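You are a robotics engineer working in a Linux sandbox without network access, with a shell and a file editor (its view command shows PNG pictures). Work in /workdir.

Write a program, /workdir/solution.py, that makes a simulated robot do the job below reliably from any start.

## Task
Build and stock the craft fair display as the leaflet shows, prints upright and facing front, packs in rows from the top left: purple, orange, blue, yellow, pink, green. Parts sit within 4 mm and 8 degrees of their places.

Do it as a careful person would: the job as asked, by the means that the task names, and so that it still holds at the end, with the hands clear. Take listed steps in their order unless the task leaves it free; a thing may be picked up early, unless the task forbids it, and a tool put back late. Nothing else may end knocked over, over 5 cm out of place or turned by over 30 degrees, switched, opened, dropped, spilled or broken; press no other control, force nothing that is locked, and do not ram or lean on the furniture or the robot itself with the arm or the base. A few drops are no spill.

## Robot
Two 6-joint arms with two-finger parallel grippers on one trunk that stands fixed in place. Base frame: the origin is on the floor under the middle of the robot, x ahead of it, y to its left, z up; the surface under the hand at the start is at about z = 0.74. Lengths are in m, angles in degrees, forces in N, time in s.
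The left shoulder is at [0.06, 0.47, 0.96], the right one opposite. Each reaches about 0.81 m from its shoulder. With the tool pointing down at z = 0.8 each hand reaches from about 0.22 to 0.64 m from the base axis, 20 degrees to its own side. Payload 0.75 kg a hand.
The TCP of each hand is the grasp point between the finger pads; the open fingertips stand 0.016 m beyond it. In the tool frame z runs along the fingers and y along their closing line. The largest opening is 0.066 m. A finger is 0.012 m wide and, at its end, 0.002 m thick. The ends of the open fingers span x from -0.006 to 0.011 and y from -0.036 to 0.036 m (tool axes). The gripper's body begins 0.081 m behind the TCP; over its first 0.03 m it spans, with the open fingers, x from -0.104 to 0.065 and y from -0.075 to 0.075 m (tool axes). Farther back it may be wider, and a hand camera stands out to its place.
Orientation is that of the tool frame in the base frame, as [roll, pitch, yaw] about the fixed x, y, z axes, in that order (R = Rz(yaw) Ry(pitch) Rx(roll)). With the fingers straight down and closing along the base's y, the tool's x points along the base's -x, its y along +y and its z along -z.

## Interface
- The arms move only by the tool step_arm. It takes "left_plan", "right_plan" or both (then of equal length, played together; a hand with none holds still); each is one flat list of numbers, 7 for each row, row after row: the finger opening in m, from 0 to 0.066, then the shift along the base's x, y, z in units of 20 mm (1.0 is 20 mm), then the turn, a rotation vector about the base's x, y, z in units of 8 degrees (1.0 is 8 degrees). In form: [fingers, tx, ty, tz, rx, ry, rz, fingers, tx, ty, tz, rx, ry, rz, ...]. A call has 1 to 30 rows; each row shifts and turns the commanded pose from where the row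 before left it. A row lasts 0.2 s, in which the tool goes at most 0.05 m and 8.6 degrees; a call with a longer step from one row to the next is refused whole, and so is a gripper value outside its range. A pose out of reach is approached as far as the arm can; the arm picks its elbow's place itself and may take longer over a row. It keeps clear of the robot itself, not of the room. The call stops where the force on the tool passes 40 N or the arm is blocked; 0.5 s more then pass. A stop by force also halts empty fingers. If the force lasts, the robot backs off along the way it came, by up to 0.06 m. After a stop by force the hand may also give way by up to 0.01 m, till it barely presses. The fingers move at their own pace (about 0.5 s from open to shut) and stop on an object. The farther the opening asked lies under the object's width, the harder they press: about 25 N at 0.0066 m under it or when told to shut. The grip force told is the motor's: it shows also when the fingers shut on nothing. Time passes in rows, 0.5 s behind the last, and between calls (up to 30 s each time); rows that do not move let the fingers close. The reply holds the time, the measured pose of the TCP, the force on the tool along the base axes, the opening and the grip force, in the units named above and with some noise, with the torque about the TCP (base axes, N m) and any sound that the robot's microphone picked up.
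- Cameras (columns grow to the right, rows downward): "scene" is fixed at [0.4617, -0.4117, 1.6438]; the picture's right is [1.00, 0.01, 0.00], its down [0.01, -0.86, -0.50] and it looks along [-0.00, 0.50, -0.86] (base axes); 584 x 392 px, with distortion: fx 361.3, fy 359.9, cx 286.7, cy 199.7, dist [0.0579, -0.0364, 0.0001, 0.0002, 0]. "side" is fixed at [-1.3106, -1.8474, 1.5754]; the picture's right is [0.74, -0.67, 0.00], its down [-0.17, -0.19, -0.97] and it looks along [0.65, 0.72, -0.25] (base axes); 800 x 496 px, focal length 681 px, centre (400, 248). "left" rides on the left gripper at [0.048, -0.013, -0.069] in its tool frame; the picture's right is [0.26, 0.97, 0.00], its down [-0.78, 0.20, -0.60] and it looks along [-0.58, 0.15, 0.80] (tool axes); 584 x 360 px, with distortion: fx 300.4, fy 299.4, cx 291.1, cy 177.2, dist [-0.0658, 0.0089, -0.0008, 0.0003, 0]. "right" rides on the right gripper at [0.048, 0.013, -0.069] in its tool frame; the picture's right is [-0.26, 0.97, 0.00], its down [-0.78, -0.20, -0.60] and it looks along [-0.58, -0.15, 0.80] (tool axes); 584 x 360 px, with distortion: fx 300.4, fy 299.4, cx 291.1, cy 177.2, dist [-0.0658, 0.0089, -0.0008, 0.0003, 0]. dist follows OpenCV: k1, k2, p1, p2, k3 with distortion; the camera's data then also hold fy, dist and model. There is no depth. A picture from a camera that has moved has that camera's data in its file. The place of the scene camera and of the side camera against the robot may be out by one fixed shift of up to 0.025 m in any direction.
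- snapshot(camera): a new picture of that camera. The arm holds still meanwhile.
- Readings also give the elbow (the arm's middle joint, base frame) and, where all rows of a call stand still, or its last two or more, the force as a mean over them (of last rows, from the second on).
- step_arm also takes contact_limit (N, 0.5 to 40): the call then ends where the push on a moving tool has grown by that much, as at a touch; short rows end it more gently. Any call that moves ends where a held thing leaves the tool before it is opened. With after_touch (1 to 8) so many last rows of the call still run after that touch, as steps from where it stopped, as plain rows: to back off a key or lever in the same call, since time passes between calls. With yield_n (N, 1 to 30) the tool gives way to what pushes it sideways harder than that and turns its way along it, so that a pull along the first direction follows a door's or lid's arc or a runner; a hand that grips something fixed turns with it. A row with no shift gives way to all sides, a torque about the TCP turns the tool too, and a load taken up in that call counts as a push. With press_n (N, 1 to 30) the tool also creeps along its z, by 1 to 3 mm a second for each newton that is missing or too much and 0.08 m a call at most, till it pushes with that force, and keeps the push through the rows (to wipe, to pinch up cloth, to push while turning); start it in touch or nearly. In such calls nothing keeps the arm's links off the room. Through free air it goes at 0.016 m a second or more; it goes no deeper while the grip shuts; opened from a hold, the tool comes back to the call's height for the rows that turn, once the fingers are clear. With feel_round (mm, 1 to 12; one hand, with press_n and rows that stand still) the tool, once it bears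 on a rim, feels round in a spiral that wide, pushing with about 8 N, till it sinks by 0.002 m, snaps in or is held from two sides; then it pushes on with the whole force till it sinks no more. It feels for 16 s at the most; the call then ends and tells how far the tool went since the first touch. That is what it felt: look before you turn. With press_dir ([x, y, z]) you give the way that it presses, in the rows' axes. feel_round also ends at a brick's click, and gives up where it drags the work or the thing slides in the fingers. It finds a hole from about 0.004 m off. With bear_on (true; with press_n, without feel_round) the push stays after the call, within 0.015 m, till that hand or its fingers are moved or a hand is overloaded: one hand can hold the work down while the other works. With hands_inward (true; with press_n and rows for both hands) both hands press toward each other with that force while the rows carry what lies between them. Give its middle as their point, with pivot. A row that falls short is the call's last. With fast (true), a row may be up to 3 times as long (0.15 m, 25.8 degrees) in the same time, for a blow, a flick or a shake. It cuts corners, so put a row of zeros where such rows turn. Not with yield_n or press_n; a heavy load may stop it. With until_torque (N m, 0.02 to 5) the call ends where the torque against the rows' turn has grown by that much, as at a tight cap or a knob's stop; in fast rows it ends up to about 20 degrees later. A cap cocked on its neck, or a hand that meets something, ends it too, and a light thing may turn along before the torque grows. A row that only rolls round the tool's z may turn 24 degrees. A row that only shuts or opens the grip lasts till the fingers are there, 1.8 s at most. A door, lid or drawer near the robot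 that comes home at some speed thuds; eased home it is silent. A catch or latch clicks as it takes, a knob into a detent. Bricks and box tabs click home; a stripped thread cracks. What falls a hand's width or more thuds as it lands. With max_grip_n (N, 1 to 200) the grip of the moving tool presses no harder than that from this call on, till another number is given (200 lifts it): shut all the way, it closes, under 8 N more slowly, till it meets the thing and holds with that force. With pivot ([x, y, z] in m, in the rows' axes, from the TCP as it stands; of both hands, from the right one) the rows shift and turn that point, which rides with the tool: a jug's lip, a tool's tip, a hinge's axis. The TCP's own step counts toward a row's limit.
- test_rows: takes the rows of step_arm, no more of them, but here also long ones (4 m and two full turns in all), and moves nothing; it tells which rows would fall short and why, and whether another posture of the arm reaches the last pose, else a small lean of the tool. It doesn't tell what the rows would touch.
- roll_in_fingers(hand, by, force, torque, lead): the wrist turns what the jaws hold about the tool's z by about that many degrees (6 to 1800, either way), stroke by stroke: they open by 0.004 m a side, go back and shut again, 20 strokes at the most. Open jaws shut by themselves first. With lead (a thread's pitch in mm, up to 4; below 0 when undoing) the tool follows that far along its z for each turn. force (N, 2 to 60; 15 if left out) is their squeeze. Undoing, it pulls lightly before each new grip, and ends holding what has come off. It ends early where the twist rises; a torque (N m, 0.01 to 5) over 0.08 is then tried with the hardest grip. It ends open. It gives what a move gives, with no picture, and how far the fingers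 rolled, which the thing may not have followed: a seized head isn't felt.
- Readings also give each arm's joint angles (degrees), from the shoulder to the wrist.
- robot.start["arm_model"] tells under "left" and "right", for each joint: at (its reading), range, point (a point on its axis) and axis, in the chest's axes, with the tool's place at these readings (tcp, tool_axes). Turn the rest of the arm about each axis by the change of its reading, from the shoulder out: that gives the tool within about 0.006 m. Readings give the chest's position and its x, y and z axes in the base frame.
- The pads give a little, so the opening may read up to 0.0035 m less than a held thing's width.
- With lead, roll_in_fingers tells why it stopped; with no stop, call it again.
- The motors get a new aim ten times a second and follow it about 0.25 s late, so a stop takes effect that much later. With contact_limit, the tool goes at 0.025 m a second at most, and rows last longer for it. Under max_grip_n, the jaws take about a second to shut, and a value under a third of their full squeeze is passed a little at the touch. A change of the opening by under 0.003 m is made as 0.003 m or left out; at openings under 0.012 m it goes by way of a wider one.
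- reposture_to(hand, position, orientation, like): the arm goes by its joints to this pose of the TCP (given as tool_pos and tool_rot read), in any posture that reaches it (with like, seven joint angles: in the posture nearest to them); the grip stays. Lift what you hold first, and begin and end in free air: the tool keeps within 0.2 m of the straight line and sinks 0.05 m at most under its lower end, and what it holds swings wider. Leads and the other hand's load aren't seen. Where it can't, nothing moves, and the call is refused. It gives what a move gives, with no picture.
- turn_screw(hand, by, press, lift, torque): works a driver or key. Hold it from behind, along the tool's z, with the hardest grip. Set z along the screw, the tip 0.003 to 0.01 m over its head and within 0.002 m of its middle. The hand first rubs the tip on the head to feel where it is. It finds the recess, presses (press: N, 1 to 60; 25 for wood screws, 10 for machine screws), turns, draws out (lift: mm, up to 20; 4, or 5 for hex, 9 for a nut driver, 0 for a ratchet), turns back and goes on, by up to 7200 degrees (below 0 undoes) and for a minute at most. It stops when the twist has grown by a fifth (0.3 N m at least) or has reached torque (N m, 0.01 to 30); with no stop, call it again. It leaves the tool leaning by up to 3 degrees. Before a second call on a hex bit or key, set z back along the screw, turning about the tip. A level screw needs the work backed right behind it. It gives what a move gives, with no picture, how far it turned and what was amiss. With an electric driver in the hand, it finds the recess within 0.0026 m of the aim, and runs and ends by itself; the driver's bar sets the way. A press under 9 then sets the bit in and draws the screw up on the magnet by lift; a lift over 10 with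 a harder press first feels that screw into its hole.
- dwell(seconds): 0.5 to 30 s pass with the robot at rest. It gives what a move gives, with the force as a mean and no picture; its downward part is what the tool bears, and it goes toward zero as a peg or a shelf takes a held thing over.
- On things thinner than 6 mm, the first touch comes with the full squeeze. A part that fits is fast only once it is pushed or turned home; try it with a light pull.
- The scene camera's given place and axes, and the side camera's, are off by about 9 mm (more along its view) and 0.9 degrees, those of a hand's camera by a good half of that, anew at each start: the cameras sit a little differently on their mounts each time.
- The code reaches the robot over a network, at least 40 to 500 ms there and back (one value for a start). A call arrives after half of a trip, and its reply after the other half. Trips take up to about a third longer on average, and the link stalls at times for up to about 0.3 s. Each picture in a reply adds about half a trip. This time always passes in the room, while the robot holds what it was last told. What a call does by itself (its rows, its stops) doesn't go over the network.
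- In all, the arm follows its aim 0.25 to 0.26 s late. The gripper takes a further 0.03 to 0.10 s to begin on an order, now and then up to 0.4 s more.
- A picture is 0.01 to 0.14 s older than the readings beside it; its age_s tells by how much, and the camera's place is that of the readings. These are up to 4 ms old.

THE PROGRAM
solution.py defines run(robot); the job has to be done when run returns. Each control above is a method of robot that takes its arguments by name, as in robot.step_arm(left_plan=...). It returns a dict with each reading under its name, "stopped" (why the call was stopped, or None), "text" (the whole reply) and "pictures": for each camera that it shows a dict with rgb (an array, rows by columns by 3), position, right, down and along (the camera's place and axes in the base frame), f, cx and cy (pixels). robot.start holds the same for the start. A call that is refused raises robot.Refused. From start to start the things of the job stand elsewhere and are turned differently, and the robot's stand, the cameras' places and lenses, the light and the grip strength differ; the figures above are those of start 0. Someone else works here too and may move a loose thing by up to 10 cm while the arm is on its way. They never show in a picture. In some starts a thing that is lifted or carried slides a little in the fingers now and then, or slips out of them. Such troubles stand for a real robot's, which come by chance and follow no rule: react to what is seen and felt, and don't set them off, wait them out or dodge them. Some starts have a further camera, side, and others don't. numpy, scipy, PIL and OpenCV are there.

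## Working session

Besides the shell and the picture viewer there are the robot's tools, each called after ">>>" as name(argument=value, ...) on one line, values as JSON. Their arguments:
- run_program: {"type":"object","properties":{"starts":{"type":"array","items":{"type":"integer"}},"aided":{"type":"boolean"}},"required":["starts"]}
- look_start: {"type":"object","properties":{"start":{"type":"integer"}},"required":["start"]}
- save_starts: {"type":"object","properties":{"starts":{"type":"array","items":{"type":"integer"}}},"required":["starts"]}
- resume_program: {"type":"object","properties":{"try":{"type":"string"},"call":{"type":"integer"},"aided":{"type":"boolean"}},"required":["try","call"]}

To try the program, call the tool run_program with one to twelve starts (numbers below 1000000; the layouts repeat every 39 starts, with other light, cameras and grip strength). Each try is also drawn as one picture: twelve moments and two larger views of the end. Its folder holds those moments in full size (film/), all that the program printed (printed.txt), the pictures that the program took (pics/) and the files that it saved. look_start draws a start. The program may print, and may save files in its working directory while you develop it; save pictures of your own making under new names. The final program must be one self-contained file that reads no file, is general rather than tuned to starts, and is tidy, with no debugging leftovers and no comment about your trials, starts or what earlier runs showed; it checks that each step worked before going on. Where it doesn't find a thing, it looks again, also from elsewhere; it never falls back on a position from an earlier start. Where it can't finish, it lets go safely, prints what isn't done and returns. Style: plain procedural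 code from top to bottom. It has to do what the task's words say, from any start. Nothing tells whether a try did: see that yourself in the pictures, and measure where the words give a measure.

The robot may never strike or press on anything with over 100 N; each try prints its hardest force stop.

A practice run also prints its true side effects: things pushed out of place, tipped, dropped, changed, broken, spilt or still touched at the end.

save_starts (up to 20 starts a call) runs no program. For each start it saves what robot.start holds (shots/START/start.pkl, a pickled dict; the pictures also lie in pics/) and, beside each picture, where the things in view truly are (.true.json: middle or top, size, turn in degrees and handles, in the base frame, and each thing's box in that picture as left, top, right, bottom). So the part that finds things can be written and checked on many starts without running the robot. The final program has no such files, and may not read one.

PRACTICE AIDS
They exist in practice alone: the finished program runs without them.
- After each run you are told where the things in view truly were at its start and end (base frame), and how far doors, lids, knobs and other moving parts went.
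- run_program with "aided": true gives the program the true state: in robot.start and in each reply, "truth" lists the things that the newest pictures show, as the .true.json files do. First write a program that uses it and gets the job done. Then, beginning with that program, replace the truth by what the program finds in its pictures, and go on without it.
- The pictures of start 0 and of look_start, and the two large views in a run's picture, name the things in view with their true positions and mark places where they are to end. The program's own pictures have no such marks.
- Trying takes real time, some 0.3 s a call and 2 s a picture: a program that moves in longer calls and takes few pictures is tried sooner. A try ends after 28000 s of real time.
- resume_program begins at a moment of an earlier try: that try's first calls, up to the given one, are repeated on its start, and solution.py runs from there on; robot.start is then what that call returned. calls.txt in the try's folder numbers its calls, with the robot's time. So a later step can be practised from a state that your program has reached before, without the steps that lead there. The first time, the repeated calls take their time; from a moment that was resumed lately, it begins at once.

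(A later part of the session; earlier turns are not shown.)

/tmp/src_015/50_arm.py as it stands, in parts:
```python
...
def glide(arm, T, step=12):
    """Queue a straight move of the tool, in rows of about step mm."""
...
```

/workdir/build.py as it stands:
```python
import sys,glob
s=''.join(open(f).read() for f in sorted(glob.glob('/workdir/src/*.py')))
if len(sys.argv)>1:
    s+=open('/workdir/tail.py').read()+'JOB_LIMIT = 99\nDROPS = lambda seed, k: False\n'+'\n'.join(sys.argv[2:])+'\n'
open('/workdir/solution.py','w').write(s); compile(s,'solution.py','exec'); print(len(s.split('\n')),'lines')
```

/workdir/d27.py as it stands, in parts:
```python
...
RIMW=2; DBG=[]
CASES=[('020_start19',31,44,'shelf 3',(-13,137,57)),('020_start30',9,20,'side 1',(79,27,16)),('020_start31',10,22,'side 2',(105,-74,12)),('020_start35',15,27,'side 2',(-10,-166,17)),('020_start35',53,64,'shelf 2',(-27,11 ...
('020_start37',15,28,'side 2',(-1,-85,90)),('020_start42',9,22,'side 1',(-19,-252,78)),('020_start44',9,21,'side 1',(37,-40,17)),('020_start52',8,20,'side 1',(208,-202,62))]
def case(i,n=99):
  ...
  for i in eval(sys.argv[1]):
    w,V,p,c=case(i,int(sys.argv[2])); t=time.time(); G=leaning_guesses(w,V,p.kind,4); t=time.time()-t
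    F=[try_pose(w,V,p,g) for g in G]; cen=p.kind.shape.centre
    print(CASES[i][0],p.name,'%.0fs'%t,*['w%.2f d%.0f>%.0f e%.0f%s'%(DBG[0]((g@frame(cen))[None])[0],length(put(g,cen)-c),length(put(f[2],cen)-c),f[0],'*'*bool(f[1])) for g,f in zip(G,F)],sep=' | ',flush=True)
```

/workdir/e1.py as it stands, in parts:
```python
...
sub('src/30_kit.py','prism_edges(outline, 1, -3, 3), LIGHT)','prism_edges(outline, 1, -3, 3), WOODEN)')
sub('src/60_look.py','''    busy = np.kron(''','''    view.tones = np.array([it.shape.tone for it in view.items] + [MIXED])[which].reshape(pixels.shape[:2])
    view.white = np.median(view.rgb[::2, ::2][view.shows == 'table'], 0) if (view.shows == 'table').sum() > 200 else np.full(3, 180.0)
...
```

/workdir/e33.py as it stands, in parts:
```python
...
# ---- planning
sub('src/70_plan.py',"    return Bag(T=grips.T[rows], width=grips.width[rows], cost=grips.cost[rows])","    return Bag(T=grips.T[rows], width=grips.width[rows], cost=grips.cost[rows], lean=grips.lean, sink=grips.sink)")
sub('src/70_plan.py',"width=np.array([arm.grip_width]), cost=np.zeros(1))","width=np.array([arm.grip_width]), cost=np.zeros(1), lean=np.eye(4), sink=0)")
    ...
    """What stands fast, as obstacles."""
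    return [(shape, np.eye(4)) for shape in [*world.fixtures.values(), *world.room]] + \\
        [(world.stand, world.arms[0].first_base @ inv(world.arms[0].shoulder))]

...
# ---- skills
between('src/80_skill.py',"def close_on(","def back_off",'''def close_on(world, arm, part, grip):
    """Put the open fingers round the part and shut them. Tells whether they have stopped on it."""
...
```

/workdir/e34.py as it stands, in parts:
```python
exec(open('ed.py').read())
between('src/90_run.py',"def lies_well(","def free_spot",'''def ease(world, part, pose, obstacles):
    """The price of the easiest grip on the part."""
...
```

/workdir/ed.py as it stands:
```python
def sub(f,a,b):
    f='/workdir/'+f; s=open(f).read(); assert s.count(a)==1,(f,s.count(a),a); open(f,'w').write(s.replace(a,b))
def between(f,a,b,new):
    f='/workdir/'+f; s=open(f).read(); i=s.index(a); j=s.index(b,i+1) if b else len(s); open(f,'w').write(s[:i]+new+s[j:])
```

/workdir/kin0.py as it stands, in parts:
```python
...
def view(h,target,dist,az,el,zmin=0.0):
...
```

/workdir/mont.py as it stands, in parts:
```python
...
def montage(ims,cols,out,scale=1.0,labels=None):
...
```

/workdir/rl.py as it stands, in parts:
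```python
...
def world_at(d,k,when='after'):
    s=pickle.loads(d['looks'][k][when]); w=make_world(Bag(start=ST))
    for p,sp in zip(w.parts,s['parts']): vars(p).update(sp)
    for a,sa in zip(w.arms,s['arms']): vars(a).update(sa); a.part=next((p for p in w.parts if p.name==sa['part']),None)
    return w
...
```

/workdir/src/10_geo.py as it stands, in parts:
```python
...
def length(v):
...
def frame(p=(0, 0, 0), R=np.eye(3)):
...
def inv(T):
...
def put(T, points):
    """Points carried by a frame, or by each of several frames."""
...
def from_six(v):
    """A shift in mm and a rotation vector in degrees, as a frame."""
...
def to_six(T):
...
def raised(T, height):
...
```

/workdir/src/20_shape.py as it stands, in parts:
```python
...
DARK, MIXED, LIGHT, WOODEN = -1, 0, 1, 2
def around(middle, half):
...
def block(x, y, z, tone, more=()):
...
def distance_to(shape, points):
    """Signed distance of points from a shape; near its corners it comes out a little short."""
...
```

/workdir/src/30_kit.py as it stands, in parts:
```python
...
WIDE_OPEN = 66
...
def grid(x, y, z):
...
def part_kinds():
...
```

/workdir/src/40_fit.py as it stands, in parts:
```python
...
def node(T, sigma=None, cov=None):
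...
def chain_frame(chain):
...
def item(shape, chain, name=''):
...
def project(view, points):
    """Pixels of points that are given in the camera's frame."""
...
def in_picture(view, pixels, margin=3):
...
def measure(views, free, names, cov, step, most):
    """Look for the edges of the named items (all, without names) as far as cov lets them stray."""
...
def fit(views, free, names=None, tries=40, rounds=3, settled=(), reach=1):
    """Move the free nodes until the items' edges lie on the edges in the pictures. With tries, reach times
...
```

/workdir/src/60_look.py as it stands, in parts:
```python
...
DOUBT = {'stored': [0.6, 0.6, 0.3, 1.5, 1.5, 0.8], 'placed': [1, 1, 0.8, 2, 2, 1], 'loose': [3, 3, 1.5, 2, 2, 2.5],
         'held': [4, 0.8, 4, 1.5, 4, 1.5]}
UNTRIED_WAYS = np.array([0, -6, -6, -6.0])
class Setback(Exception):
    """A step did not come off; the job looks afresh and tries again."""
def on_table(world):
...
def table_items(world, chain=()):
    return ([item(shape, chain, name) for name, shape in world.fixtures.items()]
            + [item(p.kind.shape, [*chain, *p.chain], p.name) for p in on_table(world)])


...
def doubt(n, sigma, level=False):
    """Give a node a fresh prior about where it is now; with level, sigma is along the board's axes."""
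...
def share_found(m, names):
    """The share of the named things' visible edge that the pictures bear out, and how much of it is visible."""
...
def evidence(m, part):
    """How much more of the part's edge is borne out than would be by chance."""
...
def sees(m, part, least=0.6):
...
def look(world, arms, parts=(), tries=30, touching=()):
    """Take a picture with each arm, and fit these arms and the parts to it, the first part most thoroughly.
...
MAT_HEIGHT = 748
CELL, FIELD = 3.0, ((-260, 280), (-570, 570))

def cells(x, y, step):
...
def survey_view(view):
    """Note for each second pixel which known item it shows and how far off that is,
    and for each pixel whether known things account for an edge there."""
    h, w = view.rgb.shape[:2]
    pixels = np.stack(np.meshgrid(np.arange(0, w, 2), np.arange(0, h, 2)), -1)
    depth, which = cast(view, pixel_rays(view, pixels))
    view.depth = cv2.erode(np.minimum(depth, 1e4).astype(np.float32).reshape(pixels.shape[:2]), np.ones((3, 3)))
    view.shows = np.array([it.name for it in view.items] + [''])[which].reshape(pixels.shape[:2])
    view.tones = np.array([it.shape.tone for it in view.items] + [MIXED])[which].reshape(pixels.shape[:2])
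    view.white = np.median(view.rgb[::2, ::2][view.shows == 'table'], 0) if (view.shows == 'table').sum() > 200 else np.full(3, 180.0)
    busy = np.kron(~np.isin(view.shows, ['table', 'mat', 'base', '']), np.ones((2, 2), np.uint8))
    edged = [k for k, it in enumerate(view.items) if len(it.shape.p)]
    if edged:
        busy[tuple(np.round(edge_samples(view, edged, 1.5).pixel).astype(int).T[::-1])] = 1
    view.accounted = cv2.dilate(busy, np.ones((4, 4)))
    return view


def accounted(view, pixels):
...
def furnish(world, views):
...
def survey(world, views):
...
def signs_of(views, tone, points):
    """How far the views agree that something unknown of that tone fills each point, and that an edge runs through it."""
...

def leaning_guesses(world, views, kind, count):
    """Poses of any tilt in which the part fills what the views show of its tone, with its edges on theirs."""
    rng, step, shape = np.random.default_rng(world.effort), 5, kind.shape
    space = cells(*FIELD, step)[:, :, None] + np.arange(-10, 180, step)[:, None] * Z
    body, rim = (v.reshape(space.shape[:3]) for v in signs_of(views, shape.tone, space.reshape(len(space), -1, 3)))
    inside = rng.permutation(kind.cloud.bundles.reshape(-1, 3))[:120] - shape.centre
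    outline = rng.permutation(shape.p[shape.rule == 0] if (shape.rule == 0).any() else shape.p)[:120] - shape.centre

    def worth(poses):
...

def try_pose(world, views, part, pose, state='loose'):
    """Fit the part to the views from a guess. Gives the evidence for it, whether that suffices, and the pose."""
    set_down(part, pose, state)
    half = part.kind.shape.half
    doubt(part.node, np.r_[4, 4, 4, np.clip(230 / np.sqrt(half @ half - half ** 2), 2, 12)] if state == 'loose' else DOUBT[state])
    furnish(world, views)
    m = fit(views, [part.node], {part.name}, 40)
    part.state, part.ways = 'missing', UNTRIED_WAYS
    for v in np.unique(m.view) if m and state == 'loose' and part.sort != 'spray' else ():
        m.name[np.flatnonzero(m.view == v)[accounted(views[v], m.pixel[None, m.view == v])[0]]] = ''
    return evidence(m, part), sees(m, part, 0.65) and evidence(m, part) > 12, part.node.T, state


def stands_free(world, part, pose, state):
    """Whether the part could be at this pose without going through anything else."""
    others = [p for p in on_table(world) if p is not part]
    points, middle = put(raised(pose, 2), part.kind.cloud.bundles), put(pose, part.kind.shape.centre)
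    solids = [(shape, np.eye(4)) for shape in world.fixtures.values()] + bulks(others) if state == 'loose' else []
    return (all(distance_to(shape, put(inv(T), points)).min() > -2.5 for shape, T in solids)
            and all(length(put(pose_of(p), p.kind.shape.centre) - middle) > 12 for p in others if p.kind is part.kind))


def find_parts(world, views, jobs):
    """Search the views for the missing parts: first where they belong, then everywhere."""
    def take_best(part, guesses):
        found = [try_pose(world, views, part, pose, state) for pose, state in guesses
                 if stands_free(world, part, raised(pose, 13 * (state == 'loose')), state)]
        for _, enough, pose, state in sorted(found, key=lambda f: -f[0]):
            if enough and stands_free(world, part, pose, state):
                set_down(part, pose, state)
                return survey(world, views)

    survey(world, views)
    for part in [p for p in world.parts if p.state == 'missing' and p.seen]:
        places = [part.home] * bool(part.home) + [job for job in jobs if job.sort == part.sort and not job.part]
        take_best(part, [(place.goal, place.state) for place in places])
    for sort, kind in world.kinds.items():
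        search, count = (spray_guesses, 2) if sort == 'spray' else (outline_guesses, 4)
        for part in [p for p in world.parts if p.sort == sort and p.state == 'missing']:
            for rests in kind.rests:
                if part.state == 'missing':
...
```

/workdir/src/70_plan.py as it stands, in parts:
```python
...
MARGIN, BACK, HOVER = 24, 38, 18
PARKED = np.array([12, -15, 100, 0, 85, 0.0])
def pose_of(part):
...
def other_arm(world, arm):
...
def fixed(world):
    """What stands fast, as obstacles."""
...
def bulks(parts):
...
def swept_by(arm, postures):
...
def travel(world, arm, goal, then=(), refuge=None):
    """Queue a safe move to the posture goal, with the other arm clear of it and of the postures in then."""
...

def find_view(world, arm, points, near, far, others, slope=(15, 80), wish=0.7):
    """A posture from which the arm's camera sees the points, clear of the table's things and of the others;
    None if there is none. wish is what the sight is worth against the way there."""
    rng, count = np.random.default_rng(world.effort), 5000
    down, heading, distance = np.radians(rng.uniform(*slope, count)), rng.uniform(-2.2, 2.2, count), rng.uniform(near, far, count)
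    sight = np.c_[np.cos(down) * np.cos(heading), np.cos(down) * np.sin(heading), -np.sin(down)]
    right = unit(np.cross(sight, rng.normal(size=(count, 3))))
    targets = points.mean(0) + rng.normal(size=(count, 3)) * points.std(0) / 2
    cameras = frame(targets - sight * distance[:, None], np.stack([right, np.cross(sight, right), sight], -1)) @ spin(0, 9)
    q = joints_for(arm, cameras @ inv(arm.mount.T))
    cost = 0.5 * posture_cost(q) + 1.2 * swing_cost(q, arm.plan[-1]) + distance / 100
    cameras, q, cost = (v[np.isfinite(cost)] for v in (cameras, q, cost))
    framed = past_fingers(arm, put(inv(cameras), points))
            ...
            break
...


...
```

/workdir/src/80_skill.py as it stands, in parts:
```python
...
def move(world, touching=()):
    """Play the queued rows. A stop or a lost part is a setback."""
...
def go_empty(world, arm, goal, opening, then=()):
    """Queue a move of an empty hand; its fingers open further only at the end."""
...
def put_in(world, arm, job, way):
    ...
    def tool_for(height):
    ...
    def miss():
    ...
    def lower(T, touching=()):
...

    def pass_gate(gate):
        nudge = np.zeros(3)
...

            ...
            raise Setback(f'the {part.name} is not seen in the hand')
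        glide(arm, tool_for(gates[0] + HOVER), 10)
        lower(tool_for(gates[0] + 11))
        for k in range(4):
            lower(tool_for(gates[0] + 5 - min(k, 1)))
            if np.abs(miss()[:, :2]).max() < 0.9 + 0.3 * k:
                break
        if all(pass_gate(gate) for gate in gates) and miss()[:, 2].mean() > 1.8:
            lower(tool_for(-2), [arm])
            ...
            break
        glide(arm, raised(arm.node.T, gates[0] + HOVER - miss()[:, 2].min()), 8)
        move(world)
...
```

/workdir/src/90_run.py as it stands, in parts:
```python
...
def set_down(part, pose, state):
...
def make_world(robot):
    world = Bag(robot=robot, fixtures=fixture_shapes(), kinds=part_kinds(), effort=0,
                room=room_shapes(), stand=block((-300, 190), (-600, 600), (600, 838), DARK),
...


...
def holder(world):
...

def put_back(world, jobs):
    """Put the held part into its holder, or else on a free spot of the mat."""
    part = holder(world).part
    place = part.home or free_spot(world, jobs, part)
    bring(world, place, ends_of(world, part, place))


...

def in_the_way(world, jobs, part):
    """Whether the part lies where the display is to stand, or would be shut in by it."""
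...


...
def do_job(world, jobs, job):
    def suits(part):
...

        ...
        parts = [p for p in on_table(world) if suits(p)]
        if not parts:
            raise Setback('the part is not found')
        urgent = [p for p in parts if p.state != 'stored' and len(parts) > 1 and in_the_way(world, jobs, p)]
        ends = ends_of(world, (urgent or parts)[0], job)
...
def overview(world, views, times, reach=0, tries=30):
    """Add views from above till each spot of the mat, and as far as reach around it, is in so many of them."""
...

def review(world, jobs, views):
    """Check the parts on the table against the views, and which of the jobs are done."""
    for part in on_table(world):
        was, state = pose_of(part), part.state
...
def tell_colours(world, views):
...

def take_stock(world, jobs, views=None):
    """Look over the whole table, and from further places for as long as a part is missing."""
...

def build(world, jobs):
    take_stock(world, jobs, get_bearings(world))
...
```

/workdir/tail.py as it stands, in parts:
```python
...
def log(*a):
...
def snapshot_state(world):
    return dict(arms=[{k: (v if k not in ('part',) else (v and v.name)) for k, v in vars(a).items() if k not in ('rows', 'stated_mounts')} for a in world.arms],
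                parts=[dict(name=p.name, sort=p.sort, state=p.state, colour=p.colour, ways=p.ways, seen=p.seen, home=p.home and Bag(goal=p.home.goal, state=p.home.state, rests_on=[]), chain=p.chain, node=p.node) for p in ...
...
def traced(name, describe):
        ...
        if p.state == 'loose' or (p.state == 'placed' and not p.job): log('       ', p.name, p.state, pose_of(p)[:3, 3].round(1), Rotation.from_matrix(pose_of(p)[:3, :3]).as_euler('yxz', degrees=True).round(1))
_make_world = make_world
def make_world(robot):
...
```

View /workdir/v/m.png

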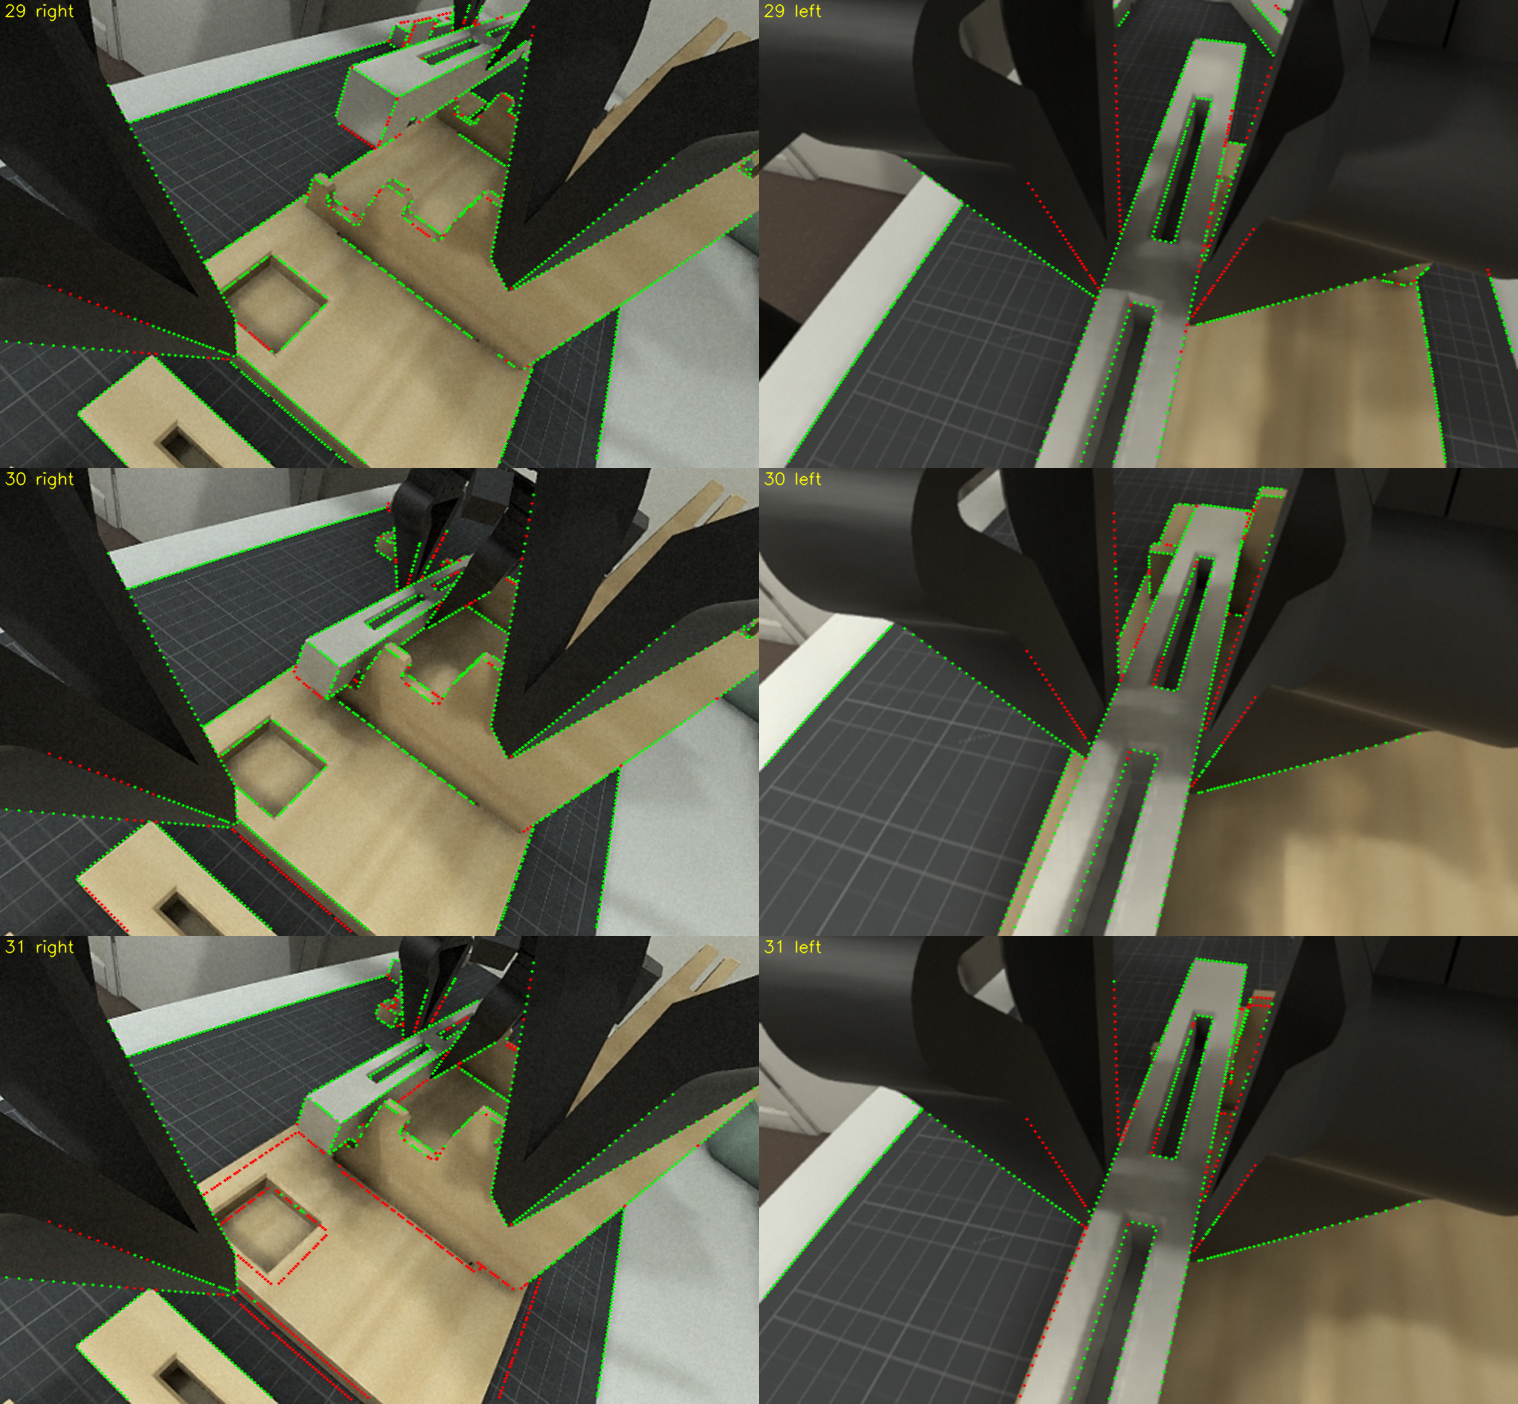

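```bash
cd /workdir && cat > /tmp/e.py <<'EOF'
exec(open('/workdir/ed.py').read())
between('src/60_look.py','def leaning_guesses','def try_pose','''def leaning_guesses(world, views, part, count):
    """Poses of any tilt, near where the part was last, in which it fills what the views show of its tone,
    with its edges on theirs."""
    rng, step, shape = np.random.default_rng(world.effort), 4, part.kind.shape
    last = put(pose_of(part), shape.centre)
    space = cells(around(last[0], STRAY + shape.radius), around(last[1], STRAY + shape.radius), step)
    space = space[:, :, None] + np.arange(-10, 190, step)[:, None] * Z
    body, rim = (v.reshape(space.shape[:3]) for v in signs_of(views, shape.tone, space.reshape(len(space), -1, 3)))
    inside = rng.permutation(part.kind.cloud.bundles.reshape(-1, 3))[:120] - shape.centre
    outline = rng.permutation(shape.p[shape.rule == 0] if (shape.rule == 0).any() else shape.p)[:120] - shape.centre

    def worth(poses):
        total = 0
        for values, points, weight in ((body, inside, 1), (rim, outline, RIMW)):
            index = np.moveaxis(put(poses, points) - space[0, 0, 0], -1, 0) / step
            total = total + weight * map_coordinates(values, index, order=1 if len(poses) < 500 else 0, cval=-0.5).mean(1)
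        return total

    likely = np.argsort(-gaussian_filter(np.maximum(body, 0) + RIMW * rim, 2).ravel())[:3000]
    poses = frame(space.reshape(-1, 3)[likely], Rotation.random(len(likely), rng).as_matrix())
    for stride in np.geomspace(25, 2, 8):
        best = worth(poses)
        for _ in range(25):
            tried = poses @ from_six(rng.normal(size=(len(poses), 6)) * stride * rng.random((len(poses), 6)) ** 2)
            found = worth(tried)
            poses[found > best], best = tried[found > best], np.maximum(found, best)
        poses = poses[np.argsort(-best)[:int(0.6 * len(poses))]]
    chosen = []
    for pose in poses:
        if len(chosen) < count and all(length(put(pose, outline) - put(T, outline)).max() > 14 for T in chosen):
            chosen.append(pose)
    DBG[:] = [worth, body, rim]
    return [pose @ frame(-shape.centre) for pose in chosen]


''')
sub('src/60_look.py',"CELL, FIELD = 3.0, ((-260, 280), (-570, 570))","CELL, FIELD, STRAY = 3.0, ((-260, 280), (-570, 570)), 140")
EOF
python /tmp/e.py; sed -i 's/G=leaning_guesses(w,V,p.kind,4)/last=put(pose_of(p),p.kind.shape.centre).round(); G=leaning_guesses(w,V,p,4)/; s/print(CASES\[i\]\[0\],p.name,/print(CASES[i][0],p.name,last,c,/' d27.py; OMP_NUM_THREADS=1 python d27.py 'range(9)' 8; cat src/10_geo.py | head -30
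```

```text
020_start19 | shelf 3 | [-42.  46. 137.] | [-13 137  57] | 4s | w0.84 d34>34 e-10 | w0.84 d33>32 e1 | w0.84 d36>36 e6 | w0.83 d32>33 e-4
020_start30 | side 1 | [-42. -24. 226.] | [79 27 16] | 5s | w1.13 d1>1 e160* | w1.05 d7>1 e158* | w1.02 d6>9 e-96 | w0.99 d10>7 e-122
020_start31 | side 2 | [ -26. -131.  227.] | [105 -74  12] | 4s | w0.98 d1>1 e122* | w0.94 d9>0 e118* | w0.81 d8>13 e-63 | w0.79 d16>11 e-31
020_start35 | side 2 | [  3. -83. 116.] | [ -10 -166   17] | 4s | w0.39 d2>1 e76* | w0.38 d71>68 e-107 | w0.38 d69>66 e-133 | w0.36 d65>64 e-87
020_start35 | shelf 2 | [-49.  45. 129.] | [-27 118  57] | 4s | w0.65 d4>0 e144* | w0.65 d3>0 e143* | w0.65 d2>1 e243* | w0.63 d4>2 e78*
020_start37 | side 2 | [  2. -84. 115.] | [ -1 -85  90] | 4s | w0.48 d10>15 e-36 | w0.31 d32>25 e-34 | w0.29 d19>25 e-78 | w0.24 d46>43 e-127
020_start42 | side 1 | [ -10. -193.  211.] | [ -19 -252   78] | 4s | w0.85 d288>286 e2 | w0.83 d295>295 e1 | w0.83 d292>289 e3
020_start44 | side 1 | [-24. -63. 152.] | [ 37 -40  17] | 5s | w1.03 d38>42 e-60 | w1.01 d41>45 e-59 | w1.00 d36>29 e-34 | w0.99 d40>37 e-37
020_start52 | side 1 | [  17. -184.  183.] | [ 208 -202   62] | 4s | w0.93 d19>10 e-0 | w0.91 d18>12 e-10 | w0.86 d29>25 e-24 | w0.81 d24>19 e-16
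import itertools
from functools import lru_cache
from types import SimpleNamespace as Bag

import cv2
import numpy as np
from scipy.ndimage import gaussian_filter, map_coordinates
from scipy.optimize import least_squares, linear_sum_assignment
from scipy.spatial import ConvexHull
from scipy.spatial.transform import Rotation


# ---------------------------------------------------------------- rigid motions (mm, 4x4)

X, Y, Z = np.eye(3)


def length(v):
    return np.linalg.norm(v, axis=-1)


def unit(v):
    v = np.asarray(v, float)
    return v / (length(v)[..., None] + 1e-12)


def turn(axis, degrees):
    return Rotation.from_rotvec(np.multiply.outer(degrees, axis), degrees=True).as_matrix()
```

```bash
cd /workdir && cat > d28.py <<'EOF'
import sys; A=sys.argv[1:]; sys.argv=sys.argv[:1]
exec(open('d27.py').read())
ims=[];lab=[]
for i in eval(A[0]):
    w,V,p,c=case(i,8); n=0
    for k,v in enumerate(V):
        pc=put(inv(chain_frame(v.chain)),c); px=project(v,pc)
        if pc[2]<20 or not in_picture(v,px,20) or n>=4: continue
        R=130*v.lens[0]/pc[2]; im=v.rgb.copy(); im[v.accounted>0]=im[v.accounted>0]*[.8,.8,.8]+[0,0,60]
        im=cv2.getRectSubPix(im.astype(np.float32),(int(2*R),int(2*R)),tuple(map(float,px)))
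        ims.append(cv2.resize(np.clip(im,0,255).astype(np.uint8),(380,380),interpolation=cv2.INTER_CUBIC)); lab.append(f'{CASES[i][0][4:]} v{k} {pc[2]:.0f}'); n+=1
    while n<4: ims.append(np.zeros((380,380,3),np.uint8)); lab.append(''); n+=1
montage(ims,4,'/workdir/v/m.png',1,lab)
EOF
OMP_NUM_THREADS=1 python d28.py '[0,5,6,7]'
```

```text
(no output)
```

View /workdir/v/m.png

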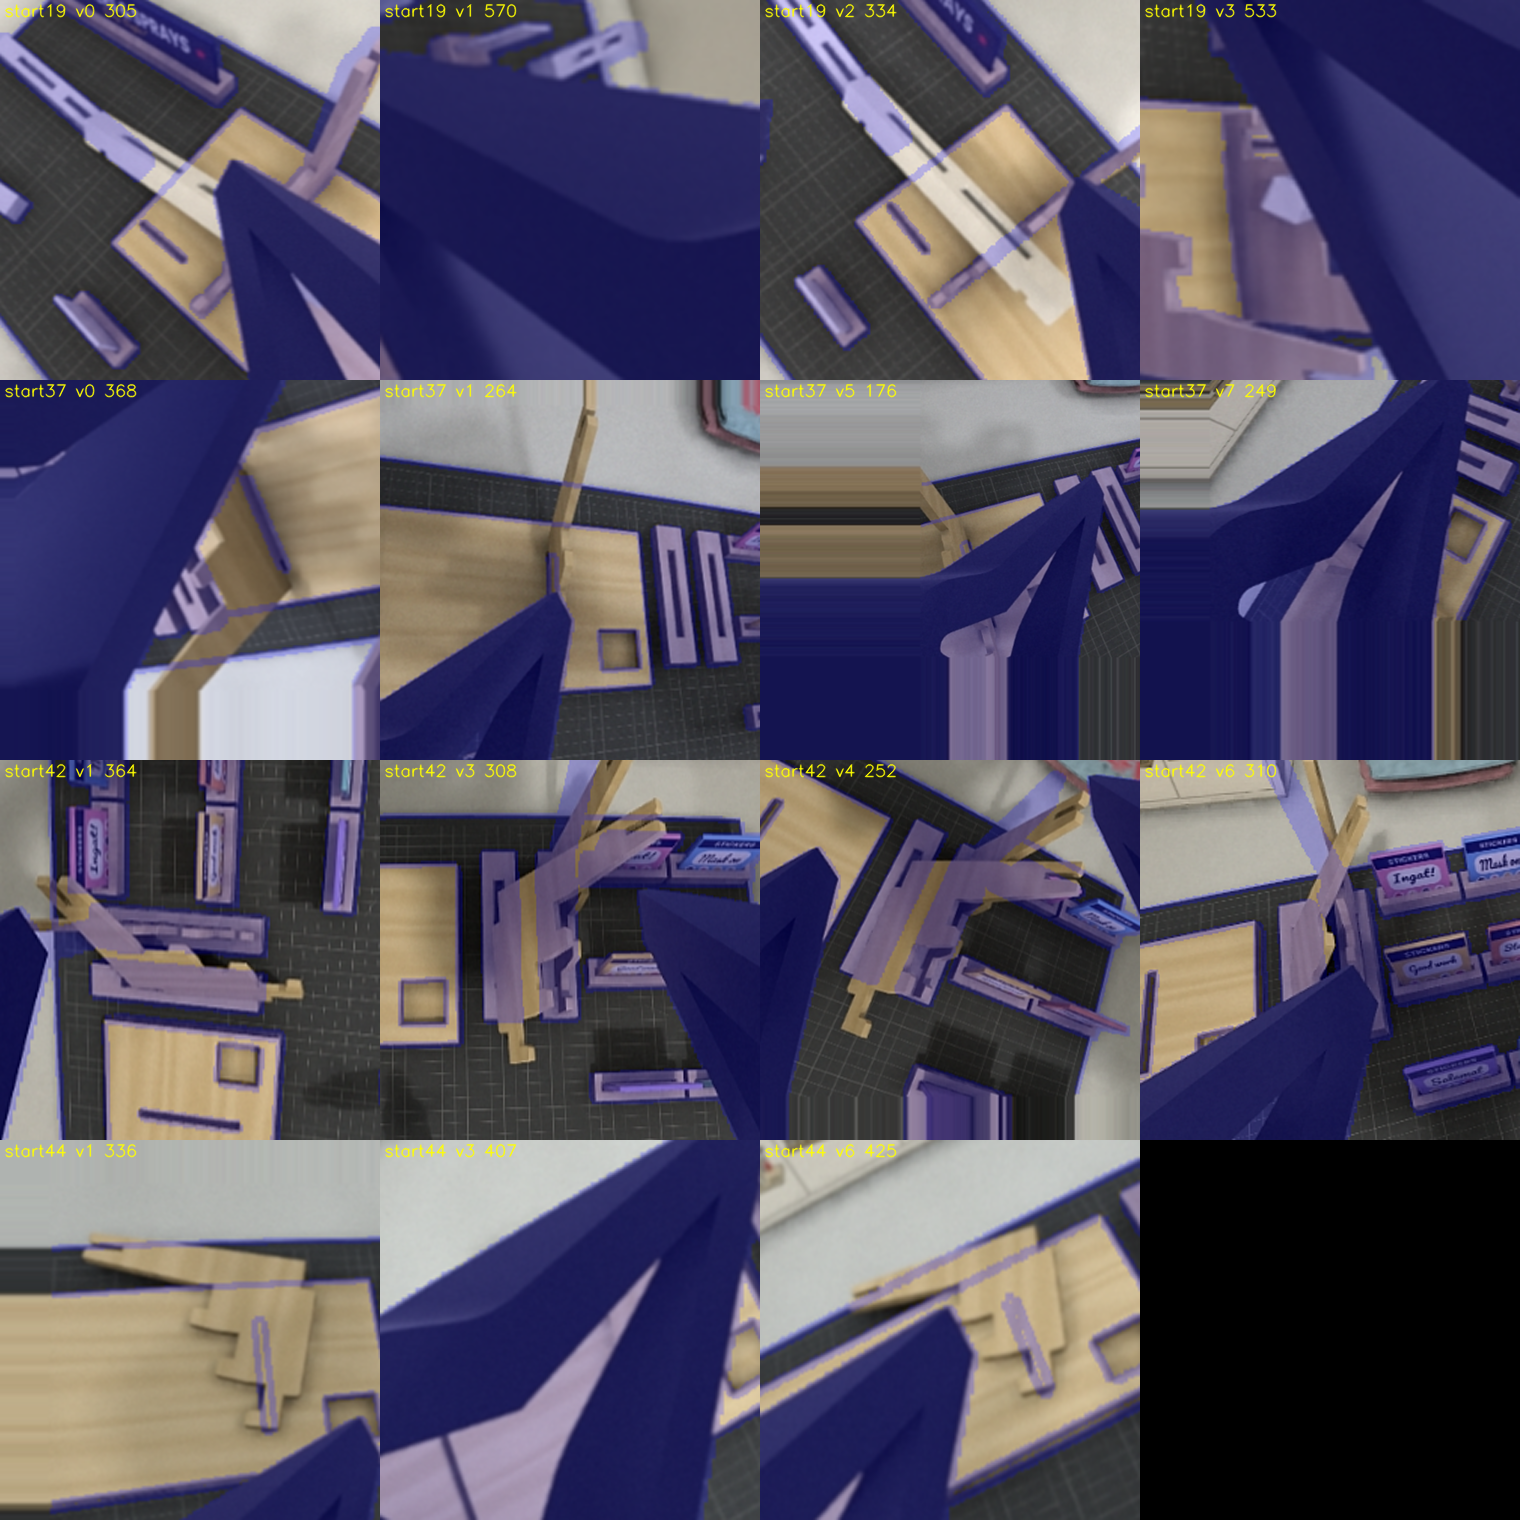

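```bash
cd /workdir && cp -r src /tmp/src_before_ctx && cat > /tmp/e.py <<'EOF'
exec(open('/workdir/ed.py').read())
# ---- D: leaning search
between('src/60_look.py','def leaning_guesses','def try_pose','''def leaning_guesses(world, views, part, count):
    """Poses of any tilt, near where the part was last, in which it fills what the views show of its tone,
    with its edges on theirs."""
    rng, step, shape = np.random.default_rng(world.effort), 4, part.kind.shape
    last = put(pose_of(part), shape.centre)
    space = cells(around(last[0], STRAY + shape.radius), around(last[1], STRAY + shape.radius), step)
    space = space[:, :, None] + np.arange(-10, 190, step)[:, None] * Z
    body, rim = (v.reshape(space.shape[:3]) for v in signs_of(views, shape.tone, space.reshape(len(space), -1, 3)))
    inside = rng.permutation(part.kind.cloud.bundles.reshape(-1, 3))[:120] - shape.centre
    outline = rng.permutation(shape.p[np.isin(shape.rule, (0, 3))])[:120] - shape.centre

    def worth(poses):
        total = -(length((poses[:, :3, 3] - last)[:, :2]) / (3 * STRAY)) ** 2
        for values, points in ((body, inside), (2 * rim, outline)):
            index = np.moveaxis(put(poses, points) - space[0, 0, 0], -1, 0) / step
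            total = total + map_coordinates(values, index, order=int(len(poses) < 500), cval=-0.5).mean(1)
        return total

    likely = np.argsort(-gaussian_filter(np.maximum(body, 0) + 2 * rim, 2).ravel())[:30000:6]
    poses = frame(space.reshape(-1, 3)[likely], Rotation.random(len(likely), rng).as_matrix())
    for stride in np.geomspace(25, 2, 8):
        best = worth(poses)
        for _ in range(25):
            tried = poses @ from_six(rng.normal(size=(len(poses), 6)) * stride * rng.random((len(poses), 6)) ** 2)
            found = worth(tried)
            poses[found > best], best = tried[found > best], np.maximum(found, best)
        poses = poses[np.argsort(-best)[:int(0.65 * len(poses))]]
    chosen = []
    for pose in poses:
        if len(chosen) < count and all(length(put(pose, outline) - put(T, outline)).max() > 16 for T in chosen):
            chosen.append(pose)
    return [pose @ frame(-shape.centre) for pose in chosen]


''')
sub('src/60_look.py',"(-570, 570)), 140","(-570, 570)), 200")
sub('src/60_look.py',"""    busy = np.kron(~np.isin(view.shows, ['table', 'mat', 'base', '']), np.ones((2, 2), np.uint8))""",
"""    plain = [it.name for it in view.items if it.name.split()[0] in ('table', 'mat', 'base', 'side', 'shelf')]
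    busy = np.kron(~np.isin(view.shows, plain + ['']), np.ones((2, 2), np.uint8))""")
between('src/60_look.py','def try_pose',None,'''def try_pose(world, views, part, pose, state='loose'):
    """Fit the part to the views from a guess. Gives the evidence for it, whether that suffices, and the pose."""
    last, half = pose_of(part), part.kind.shape.half
    set_down(part, pose, state)
    doubt(part.node, np.r_[4, 4, 4, np.clip(230 / np.sqrt(half @ half - half ** 2), 2, 12)] if state == 'loose' else DOUBT[state])
    furnish(world, views)
    m, pose = fit(views, [part.node], {part.name}, 40), part.node.T
    set_down(part, last, 'missing')
    for v in np.unique(m.view) if m and state == 'loose' and part.sort != 'spray' else ():
        m.name[np.flatnonzero(m.view == v)[accounted(views[v], m.pixel[None, m.view == v])[0]]] = ''
    return evidence(m, part), sees(m, part, 0.65) and evidence(m, part) > 12, pose, state


def stands_free(world, part, pose, state):
    """Whether the part could be at this pose without going through anything else, but for a corner in a slot."""
    others = [p for p in on_table(world) if p is not part]
    points, middle = put(raised(pose, 2), part.kind.cloud.bundles), put(pose, part.kind.shape.centre)
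    solids = fixed(world)[:len(world.fixtures)] + bulks(others) if state == 'loose' else []
    return (all((distance_to(shape, put(inv(T), points)) < -2.5).mean() <= 0.1 * part.seen for shape, T in solids)
            and all(length(put(pose_of(p), p.kind.shape.centre) - middle) > 12 for p in others if p.kind is part.kind))


def take_best(world, views, part, guesses):
    """Set the missing part down at the guess that the views bear out best, if they bear any out."""
    found = [try_pose(world, views, part, pose, state) for pose, state in guesses
             if stands_free(world, part, raised(pose, 13 * (state == 'loose')), state)]
    for _, enough, pose, state in sorted(found, key=lambda f: -f[0]):
        if enough and stands_free(world, part, pose, state):
            set_down(part, pose, state)
            part.ways = UNTRIED_WAYS
            return survey(world, views)


def lost_parts(world):
    return [p for p in world.parts if p.state == 'missing' and p.seen]


def find_in_slots(world, views, jobs):
    """Search the views for the lost parts where they belong."""
    survey(world, views)
    for part in lost_parts(world):
        places = [part.home] * bool(part.home) + [job for job in jobs if job.sort == part.sort and not job.part]
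        take_best(world, views, part, [(place.goal, place.state) for place in places])


def find_parts(world, views):
    """Search the views for the missing parts everywhere; one that was lost may also lean on something."""
    survey(world, views)
    for sort, kind in world.kinds.items():
        search, count = (spray_guesses, 2) if sort == 'spray' else (outline_guesses, 4)
        for part in [p for p in world.parts if p.sort == sort and p.state == 'missing']:
            for rests in [sum(kind.rests, [])] if part.seen else kind.rests:
                if part.state == 'missing':
                    poses = [pose for rest in rests for pose in search(world, views, kind, rest, count)]
                    poses += leaning_guesses(world, views, part, 16) if part.seen else []
                    take_best(world, views, part, [(pose, 'loose') for pose in poses])
''')
# ---- B: movable base
sub('src/60_look.py',"""    return ([item(shape, chain, name) for name, shape in world.fixtures.items()]""",
"""    return ([item(shape, [*chain, world.base] if name == 'base' else chain, name) for name, shape in world.fixtures.items()]""")
sub('src/70_plan.py',"""    return [(shape, np.eye(4)) for shape in [*world.fixtures.values(), *world.room]] + \\
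        [(world.stand, world.arms[0].first_base @ inv(world.arms[0].shoulder))]""",
"""    return ([(shape, world.base.T if name == 'base' else np.eye(4)) for name, shape in world.fixtures.items()]
            + [(shape, np.eye(4)) for shape in world.room] + [(world.stand, world.arms[0].first_base @ inv(world.arms[0].shoulder))])""")
sub('src/90_run.py',"kinds=part_kinds(), effort=0,","kinds=part_kinds(), effort=0, base=node(np.eye(4)),")
sub('src/90_run.py','''def review(world, jobs, views):
    """Check the parts on the table against the views, and which of the jobs are done."""
''','''def follow_base(world, jobs, views):
    """If the base has been pushed, take the places and the parts in it along."""
    was = world.base.T
    furnish(world, views)
    doubt(world.base, [4, 4, 0.01, 0.01, 0.01, 1.5])
    before = measure(views, [world.base], {'base'}, np.zeros((6, 6)), 4, 2)
    m = fit(views, [world.base], {'base'}, 100)
    shift, ends = world.base.T @ inv(was), np.outer([-170, 170], Y)
    if share_found(m, ['base'])[0] < 0.7 or length(put(shift, ends) - ends).max() < 1:
        world.base.T = was
        return
    for job in jobs:
        job.goal = shift @ job.goal
    for part in world.parts:
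        if part.state == 'placed':
            set_down(part, shift @ pose_of(part), 'placed')


def review(world, jobs, views):
    """Check the parts on the table against the views, and which of the jobs are done."""
'''.replace("    before = measure(views, [world.base], {'base'}, np.zeros((6, 6)), 4, 2)\n",""))
between('src/90_run.py','def take_stock','def build','''def look_round(world, views, part):
    """Add near views, from all sides, of the spot where the part was last."""
    spot = put(pose_of(part), part.kind.shape.centre) * [1, 1, 0] + grid((-80, 0, 80), (-80, 0, 80), (20, 70))
    for slope, heading in [((60, 90), (-126, 126)), ((20, 50), (-126, -45)), ((20, 50), (-30, 30)), ((20, 50), (45, 126))]:
        for arm in world.arms:
            other, world.effort = other_arm(world, arm), world.effort + 1
            q = find_view(world, arm, spot, 230, 330, swept_by(other, [PARKED]), slope, 3, heading)
            if q is not None:
                go_empty(world, arm, q, WIDE_OPEN, [q])
                move(world)
                m = look(world, [arm])
                views += m.views if m else []


def take_stock(world, jobs, views=None):
    """Look over the whole table, and from further places for as long as a part is missing."""
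    views = views or overview(world, [], 1)
    follow_base(world, jobs, views)
    for times in (2, 3, None):
        review(world, jobs, views)
        find_in_slots(world, views, jobs)
        for part in lost_parts(world)[:2 * (times == 2)]:
            look_round(world, views, part)
            find_in_slots(world, views, jobs)
        find_parts(world, views)
        tell_colours(world, views)
        if times is None or all(p.state != 'missing' for p in world.parts):
            return review(world, jobs, views)
        overview(world, views, times, 100)


''')
sub('src/70_plan.py',"slope=(15, 80), wish=0.7):","slope=(15, 80), wish=0.7, heading=(-126, 126)):")
sub('src/70_plan.py',"""    down, heading, distance = np.radians(rng.uniform(*slope, count)), rng.uniform(-2.2, 2.2, count), rng.uniform(near, far, count)""",
"""    down, heading, distance = (rng.uniform(*span, count) for span in (np.radians(slope), np.radians(heading), (near, far)))""")
# ---- C, E
sub('src/90_run.py',"""        put_back(world, jobs)
    if holder(world):
        part = holder(world).part""","""        put_back(world, jobs)
        job.setbacks += job.setbacks % 4 == 3
        return take_stock(world, jobs)
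    if holder(world):
        part = holder(world).part""")
sub('src/90_run.py',"""        if not parts:
            raise Setback('the part is not found')
        urgent = [p for p in parts if p.state != 'stored' and len(parts) > 1 and in_the_way(world, jobs, p)]""",
"""        if not parts or (job.setbacks < 3 and any(suits(p) for p in lost_parts(world))):
            raise Setback('the part is not found')
        strays = [p for p in parts if p.state != 'stored' and len(parts) > 1]
        urgent = [p for p in strays if p.home or off_the_mat(p)] or [p for p in strays if in_the_way(world, jobs, p)]""")
sub('src/90_run.py','''def in_the_way(''','''def off_the_mat(part):
    """Whether the part leans or lies on something."""
    T = pose_of(part)
    return np.abs(T[2, :3]).max() < 0.99 or put(T, part.kind.cloud.bundles)[..., 2].min() > 5


def in_the_way(''')
# ---- A
sub('src/80_skill.py','''    def pass_gate(gate):''','''    def come_down():
        """Line the part up on its way down to the first gate. Tells whether nothing was in its way."""
        for height, allowed in ((gates[0] + HOVER, 1.6), (gates[0] + 11, 2), (gates[0] + 5, 0.9)):
            bias = arm.bias
            for k in range(4):
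                was = miss()[:, 2].mean()
                glide(arm, tool_for(height - min(k, 1)), 4 if was < height + 10 else 10)
                move(world)
                if miss()[:, 2].mean() > max(height + 2.5, was - 0.3) and k > 1:
                    arm.bias = bias
                    return False
                if np.abs(miss()[:, :2]).max() < allowed + 0.3 * k:
                    break
        return True

    def pass_gate(gate):''')
sub('src/80_skill.py','''        glide(arm, tool_for(gates[0] + HOVER), 10)
        lower(tool_for(gates[0] + 11))
        for k in range(4):
            lower(tool_for(gates[0] + 5 - min(k, 1)))
            if np.abs(miss()[:, :2]).max() < 0.9 + 0.3 * k:
                break
        if all(pass_gate(gate) for gate in gates) and miss()[:, 2].mean() > 1.8:''','''        if come_down() and all(pass_gate(gate) for gate in gates) and miss()[:, 2].mean() > 1.8:''')
sub('src/80_skill.py',"raised(arm.node.T, gates[0] + HOVER - miss()[:, 2].min())","raised(arm.node.T, gates[0] + HOVER + 6 - miss()[:, 2].min())")
EOF
python /tmp/e.py; sed -i 's/DBG\[0\]((g@frame(cen))\[None\])\[0\]/0/; s/leaning_guesses(w,V,p,4)/leaning_guesses(w,V,p,16)/; s/for g,f in zip(G,F)\]/for g,f in sorted(zip(G,F),key=lambda x:-x[1][0])[:3]]/' d27.py; OMP_NUM_THREADS=1 python d27.py 'range(9)' 8
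```

```text
020_start19 | shelf 3 | [-42.  46. 137.] | [-13 137  57] | 9s | w0.00 d8>4 e18* | w0.00 d9>11 e11 | w0.00 d32>30 e4
020_start30 | side 1 | [-42. -24. 226.] | [79 27 16] | 9s | w0.00 d2>1 e159* | w0.00 d8>1 e158* | w0.00 d17>10 e-43
020_start31 | side 2 | [ -26. -131.  227.] | [105 -74  12] | 8s | w0.00 d0>1 e123* | w0.00 d9>0 e121* | w0.00 d10>0 e113*
020_start35 | side 2 | [  3. -83. 116.] | [ -10 -166   17] | 11s | w0.00 d19>1 e99* | w0.00 d13>2 e81* | w0.00 d1>1 e80*
020_start35 | shelf 2 | [-49.  45. 129.] | [-27 118  57] | 10s | w0.00 d1>1 e258* | w0.00 d11>0 e256* | w0.00 d13>1 e256*
020_start37 | side 2 | [  2. -84. 115.] | [ -1 -85  90] | 9s | w0.00 d12>0 e90* | w0.00 d11>1 e46* | w0.00 d91>90 e-17
020_start42 | side 1 | [ -10. -193.  211.] | [ -19 -252   78] | 9s | w0.00 d287>281 e19 | w0.00 d286>282 e13 | w0.00 d282>279 e13
020_start44 | side 1 | [-24. -63. 152.] | [ 37 -40  17] | 8s | w0.00 d41>34 e-29 | w0.00 d38>29 e-30 | w0.00 d38>29 e-32
020_start52 | side 1 | [  17. -184.  183.] | [ 208 -202   62] | 8s | w0.00 d12>1 e76* | w0.00 d2>1 e72* | w0.00 d109>112 e19
```

```bash
cd /workdir && cat > /tmp/e.py <<'EOF'
exec(open('/workdir/ed.py').read())
sub('src/90_run.py',"        job.setbacks += job.setbacks % 4 == 3\n","")
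between('src/90_run.py','def look_round','def take_stock','''def look_round(world, views, part):
    """Add near views, from all sides, of the spot where the part was last."""
    spot = frame(put(pose_of(part), part.kind.shape.centre) * [1, 1, 0])
    points, unknown = put(spot, grid((-80, 0, 80), (-80, 0, 80), (20, 70))), (block((-130, 130), (-130, 130), (0, 100), MIXED), spot)
    for arm in world.arms:
        other = other_arm(world, arm)
        travel(world, other, PARKED)
        for slope, heading in [((25, 50), (-126, -45)), ((25, 50), (-30, 30)), ((25, 50), (45, 126)), ((60, 90), (-126, 126))]:
            q = find_view(world, arm, points, 230, 360, swept_by(other, [PARKED]) + [unknown], slope, 3, heading)
            if q is not None:
                go_empty(world, arm, q, WIDE_OPEN)
                move(world)
                m = look(world, [arm])
                views += m.views if m else []
        move(world)


''')
sub('src/80_skill.py',"""            bias = arm.bias
            for k in range(4):""","""            for k in range(4):""")
sub('src/80_skill.py',"""                    arm.bias = bias
                    return False""","""                    return False""")
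sub('src/80_skill.py',"""        if come_down() and""","""        bias = arm.bias
        if come_down() and""")
sub('src/80_skill.py',"""            break
        glide(arm, raised(arm.node.T, gates[0] + HOVER + 6""","""            break
        arm.bias = bias
        glide(arm, raised(arm.node.T, gates[0] + HOVER + 6""")
sub('tail.py',"_make_world = make_world","""_follow_base = follow_base
def follow_base(world, jobs, views):
    was = world.base.T; _follow_base(world, jobs, views)
    if world.base.T is not was: log('  BASE MOVED', to_six(world.base.T).round(1))
traced('look_round', lambda w, v, p: p.name)
_make_world = make_world""")
sub('tail.py',"    return dict(arms=[","    return dict(base=world.base.T, arms=[")
sub('rl.py',"    for p,sp in zip","    w.base=node(s.get('base',np.eye(4)))\n    for p,sp in zip")
EOF
python /tmp/e.py; python build.py dev 'JOB_LIMIT=3' 'DROPS=lambda seed,k: k in (0,1,2)' 'MOST_SETBACKS=5'
```

```text
2512 lines
```

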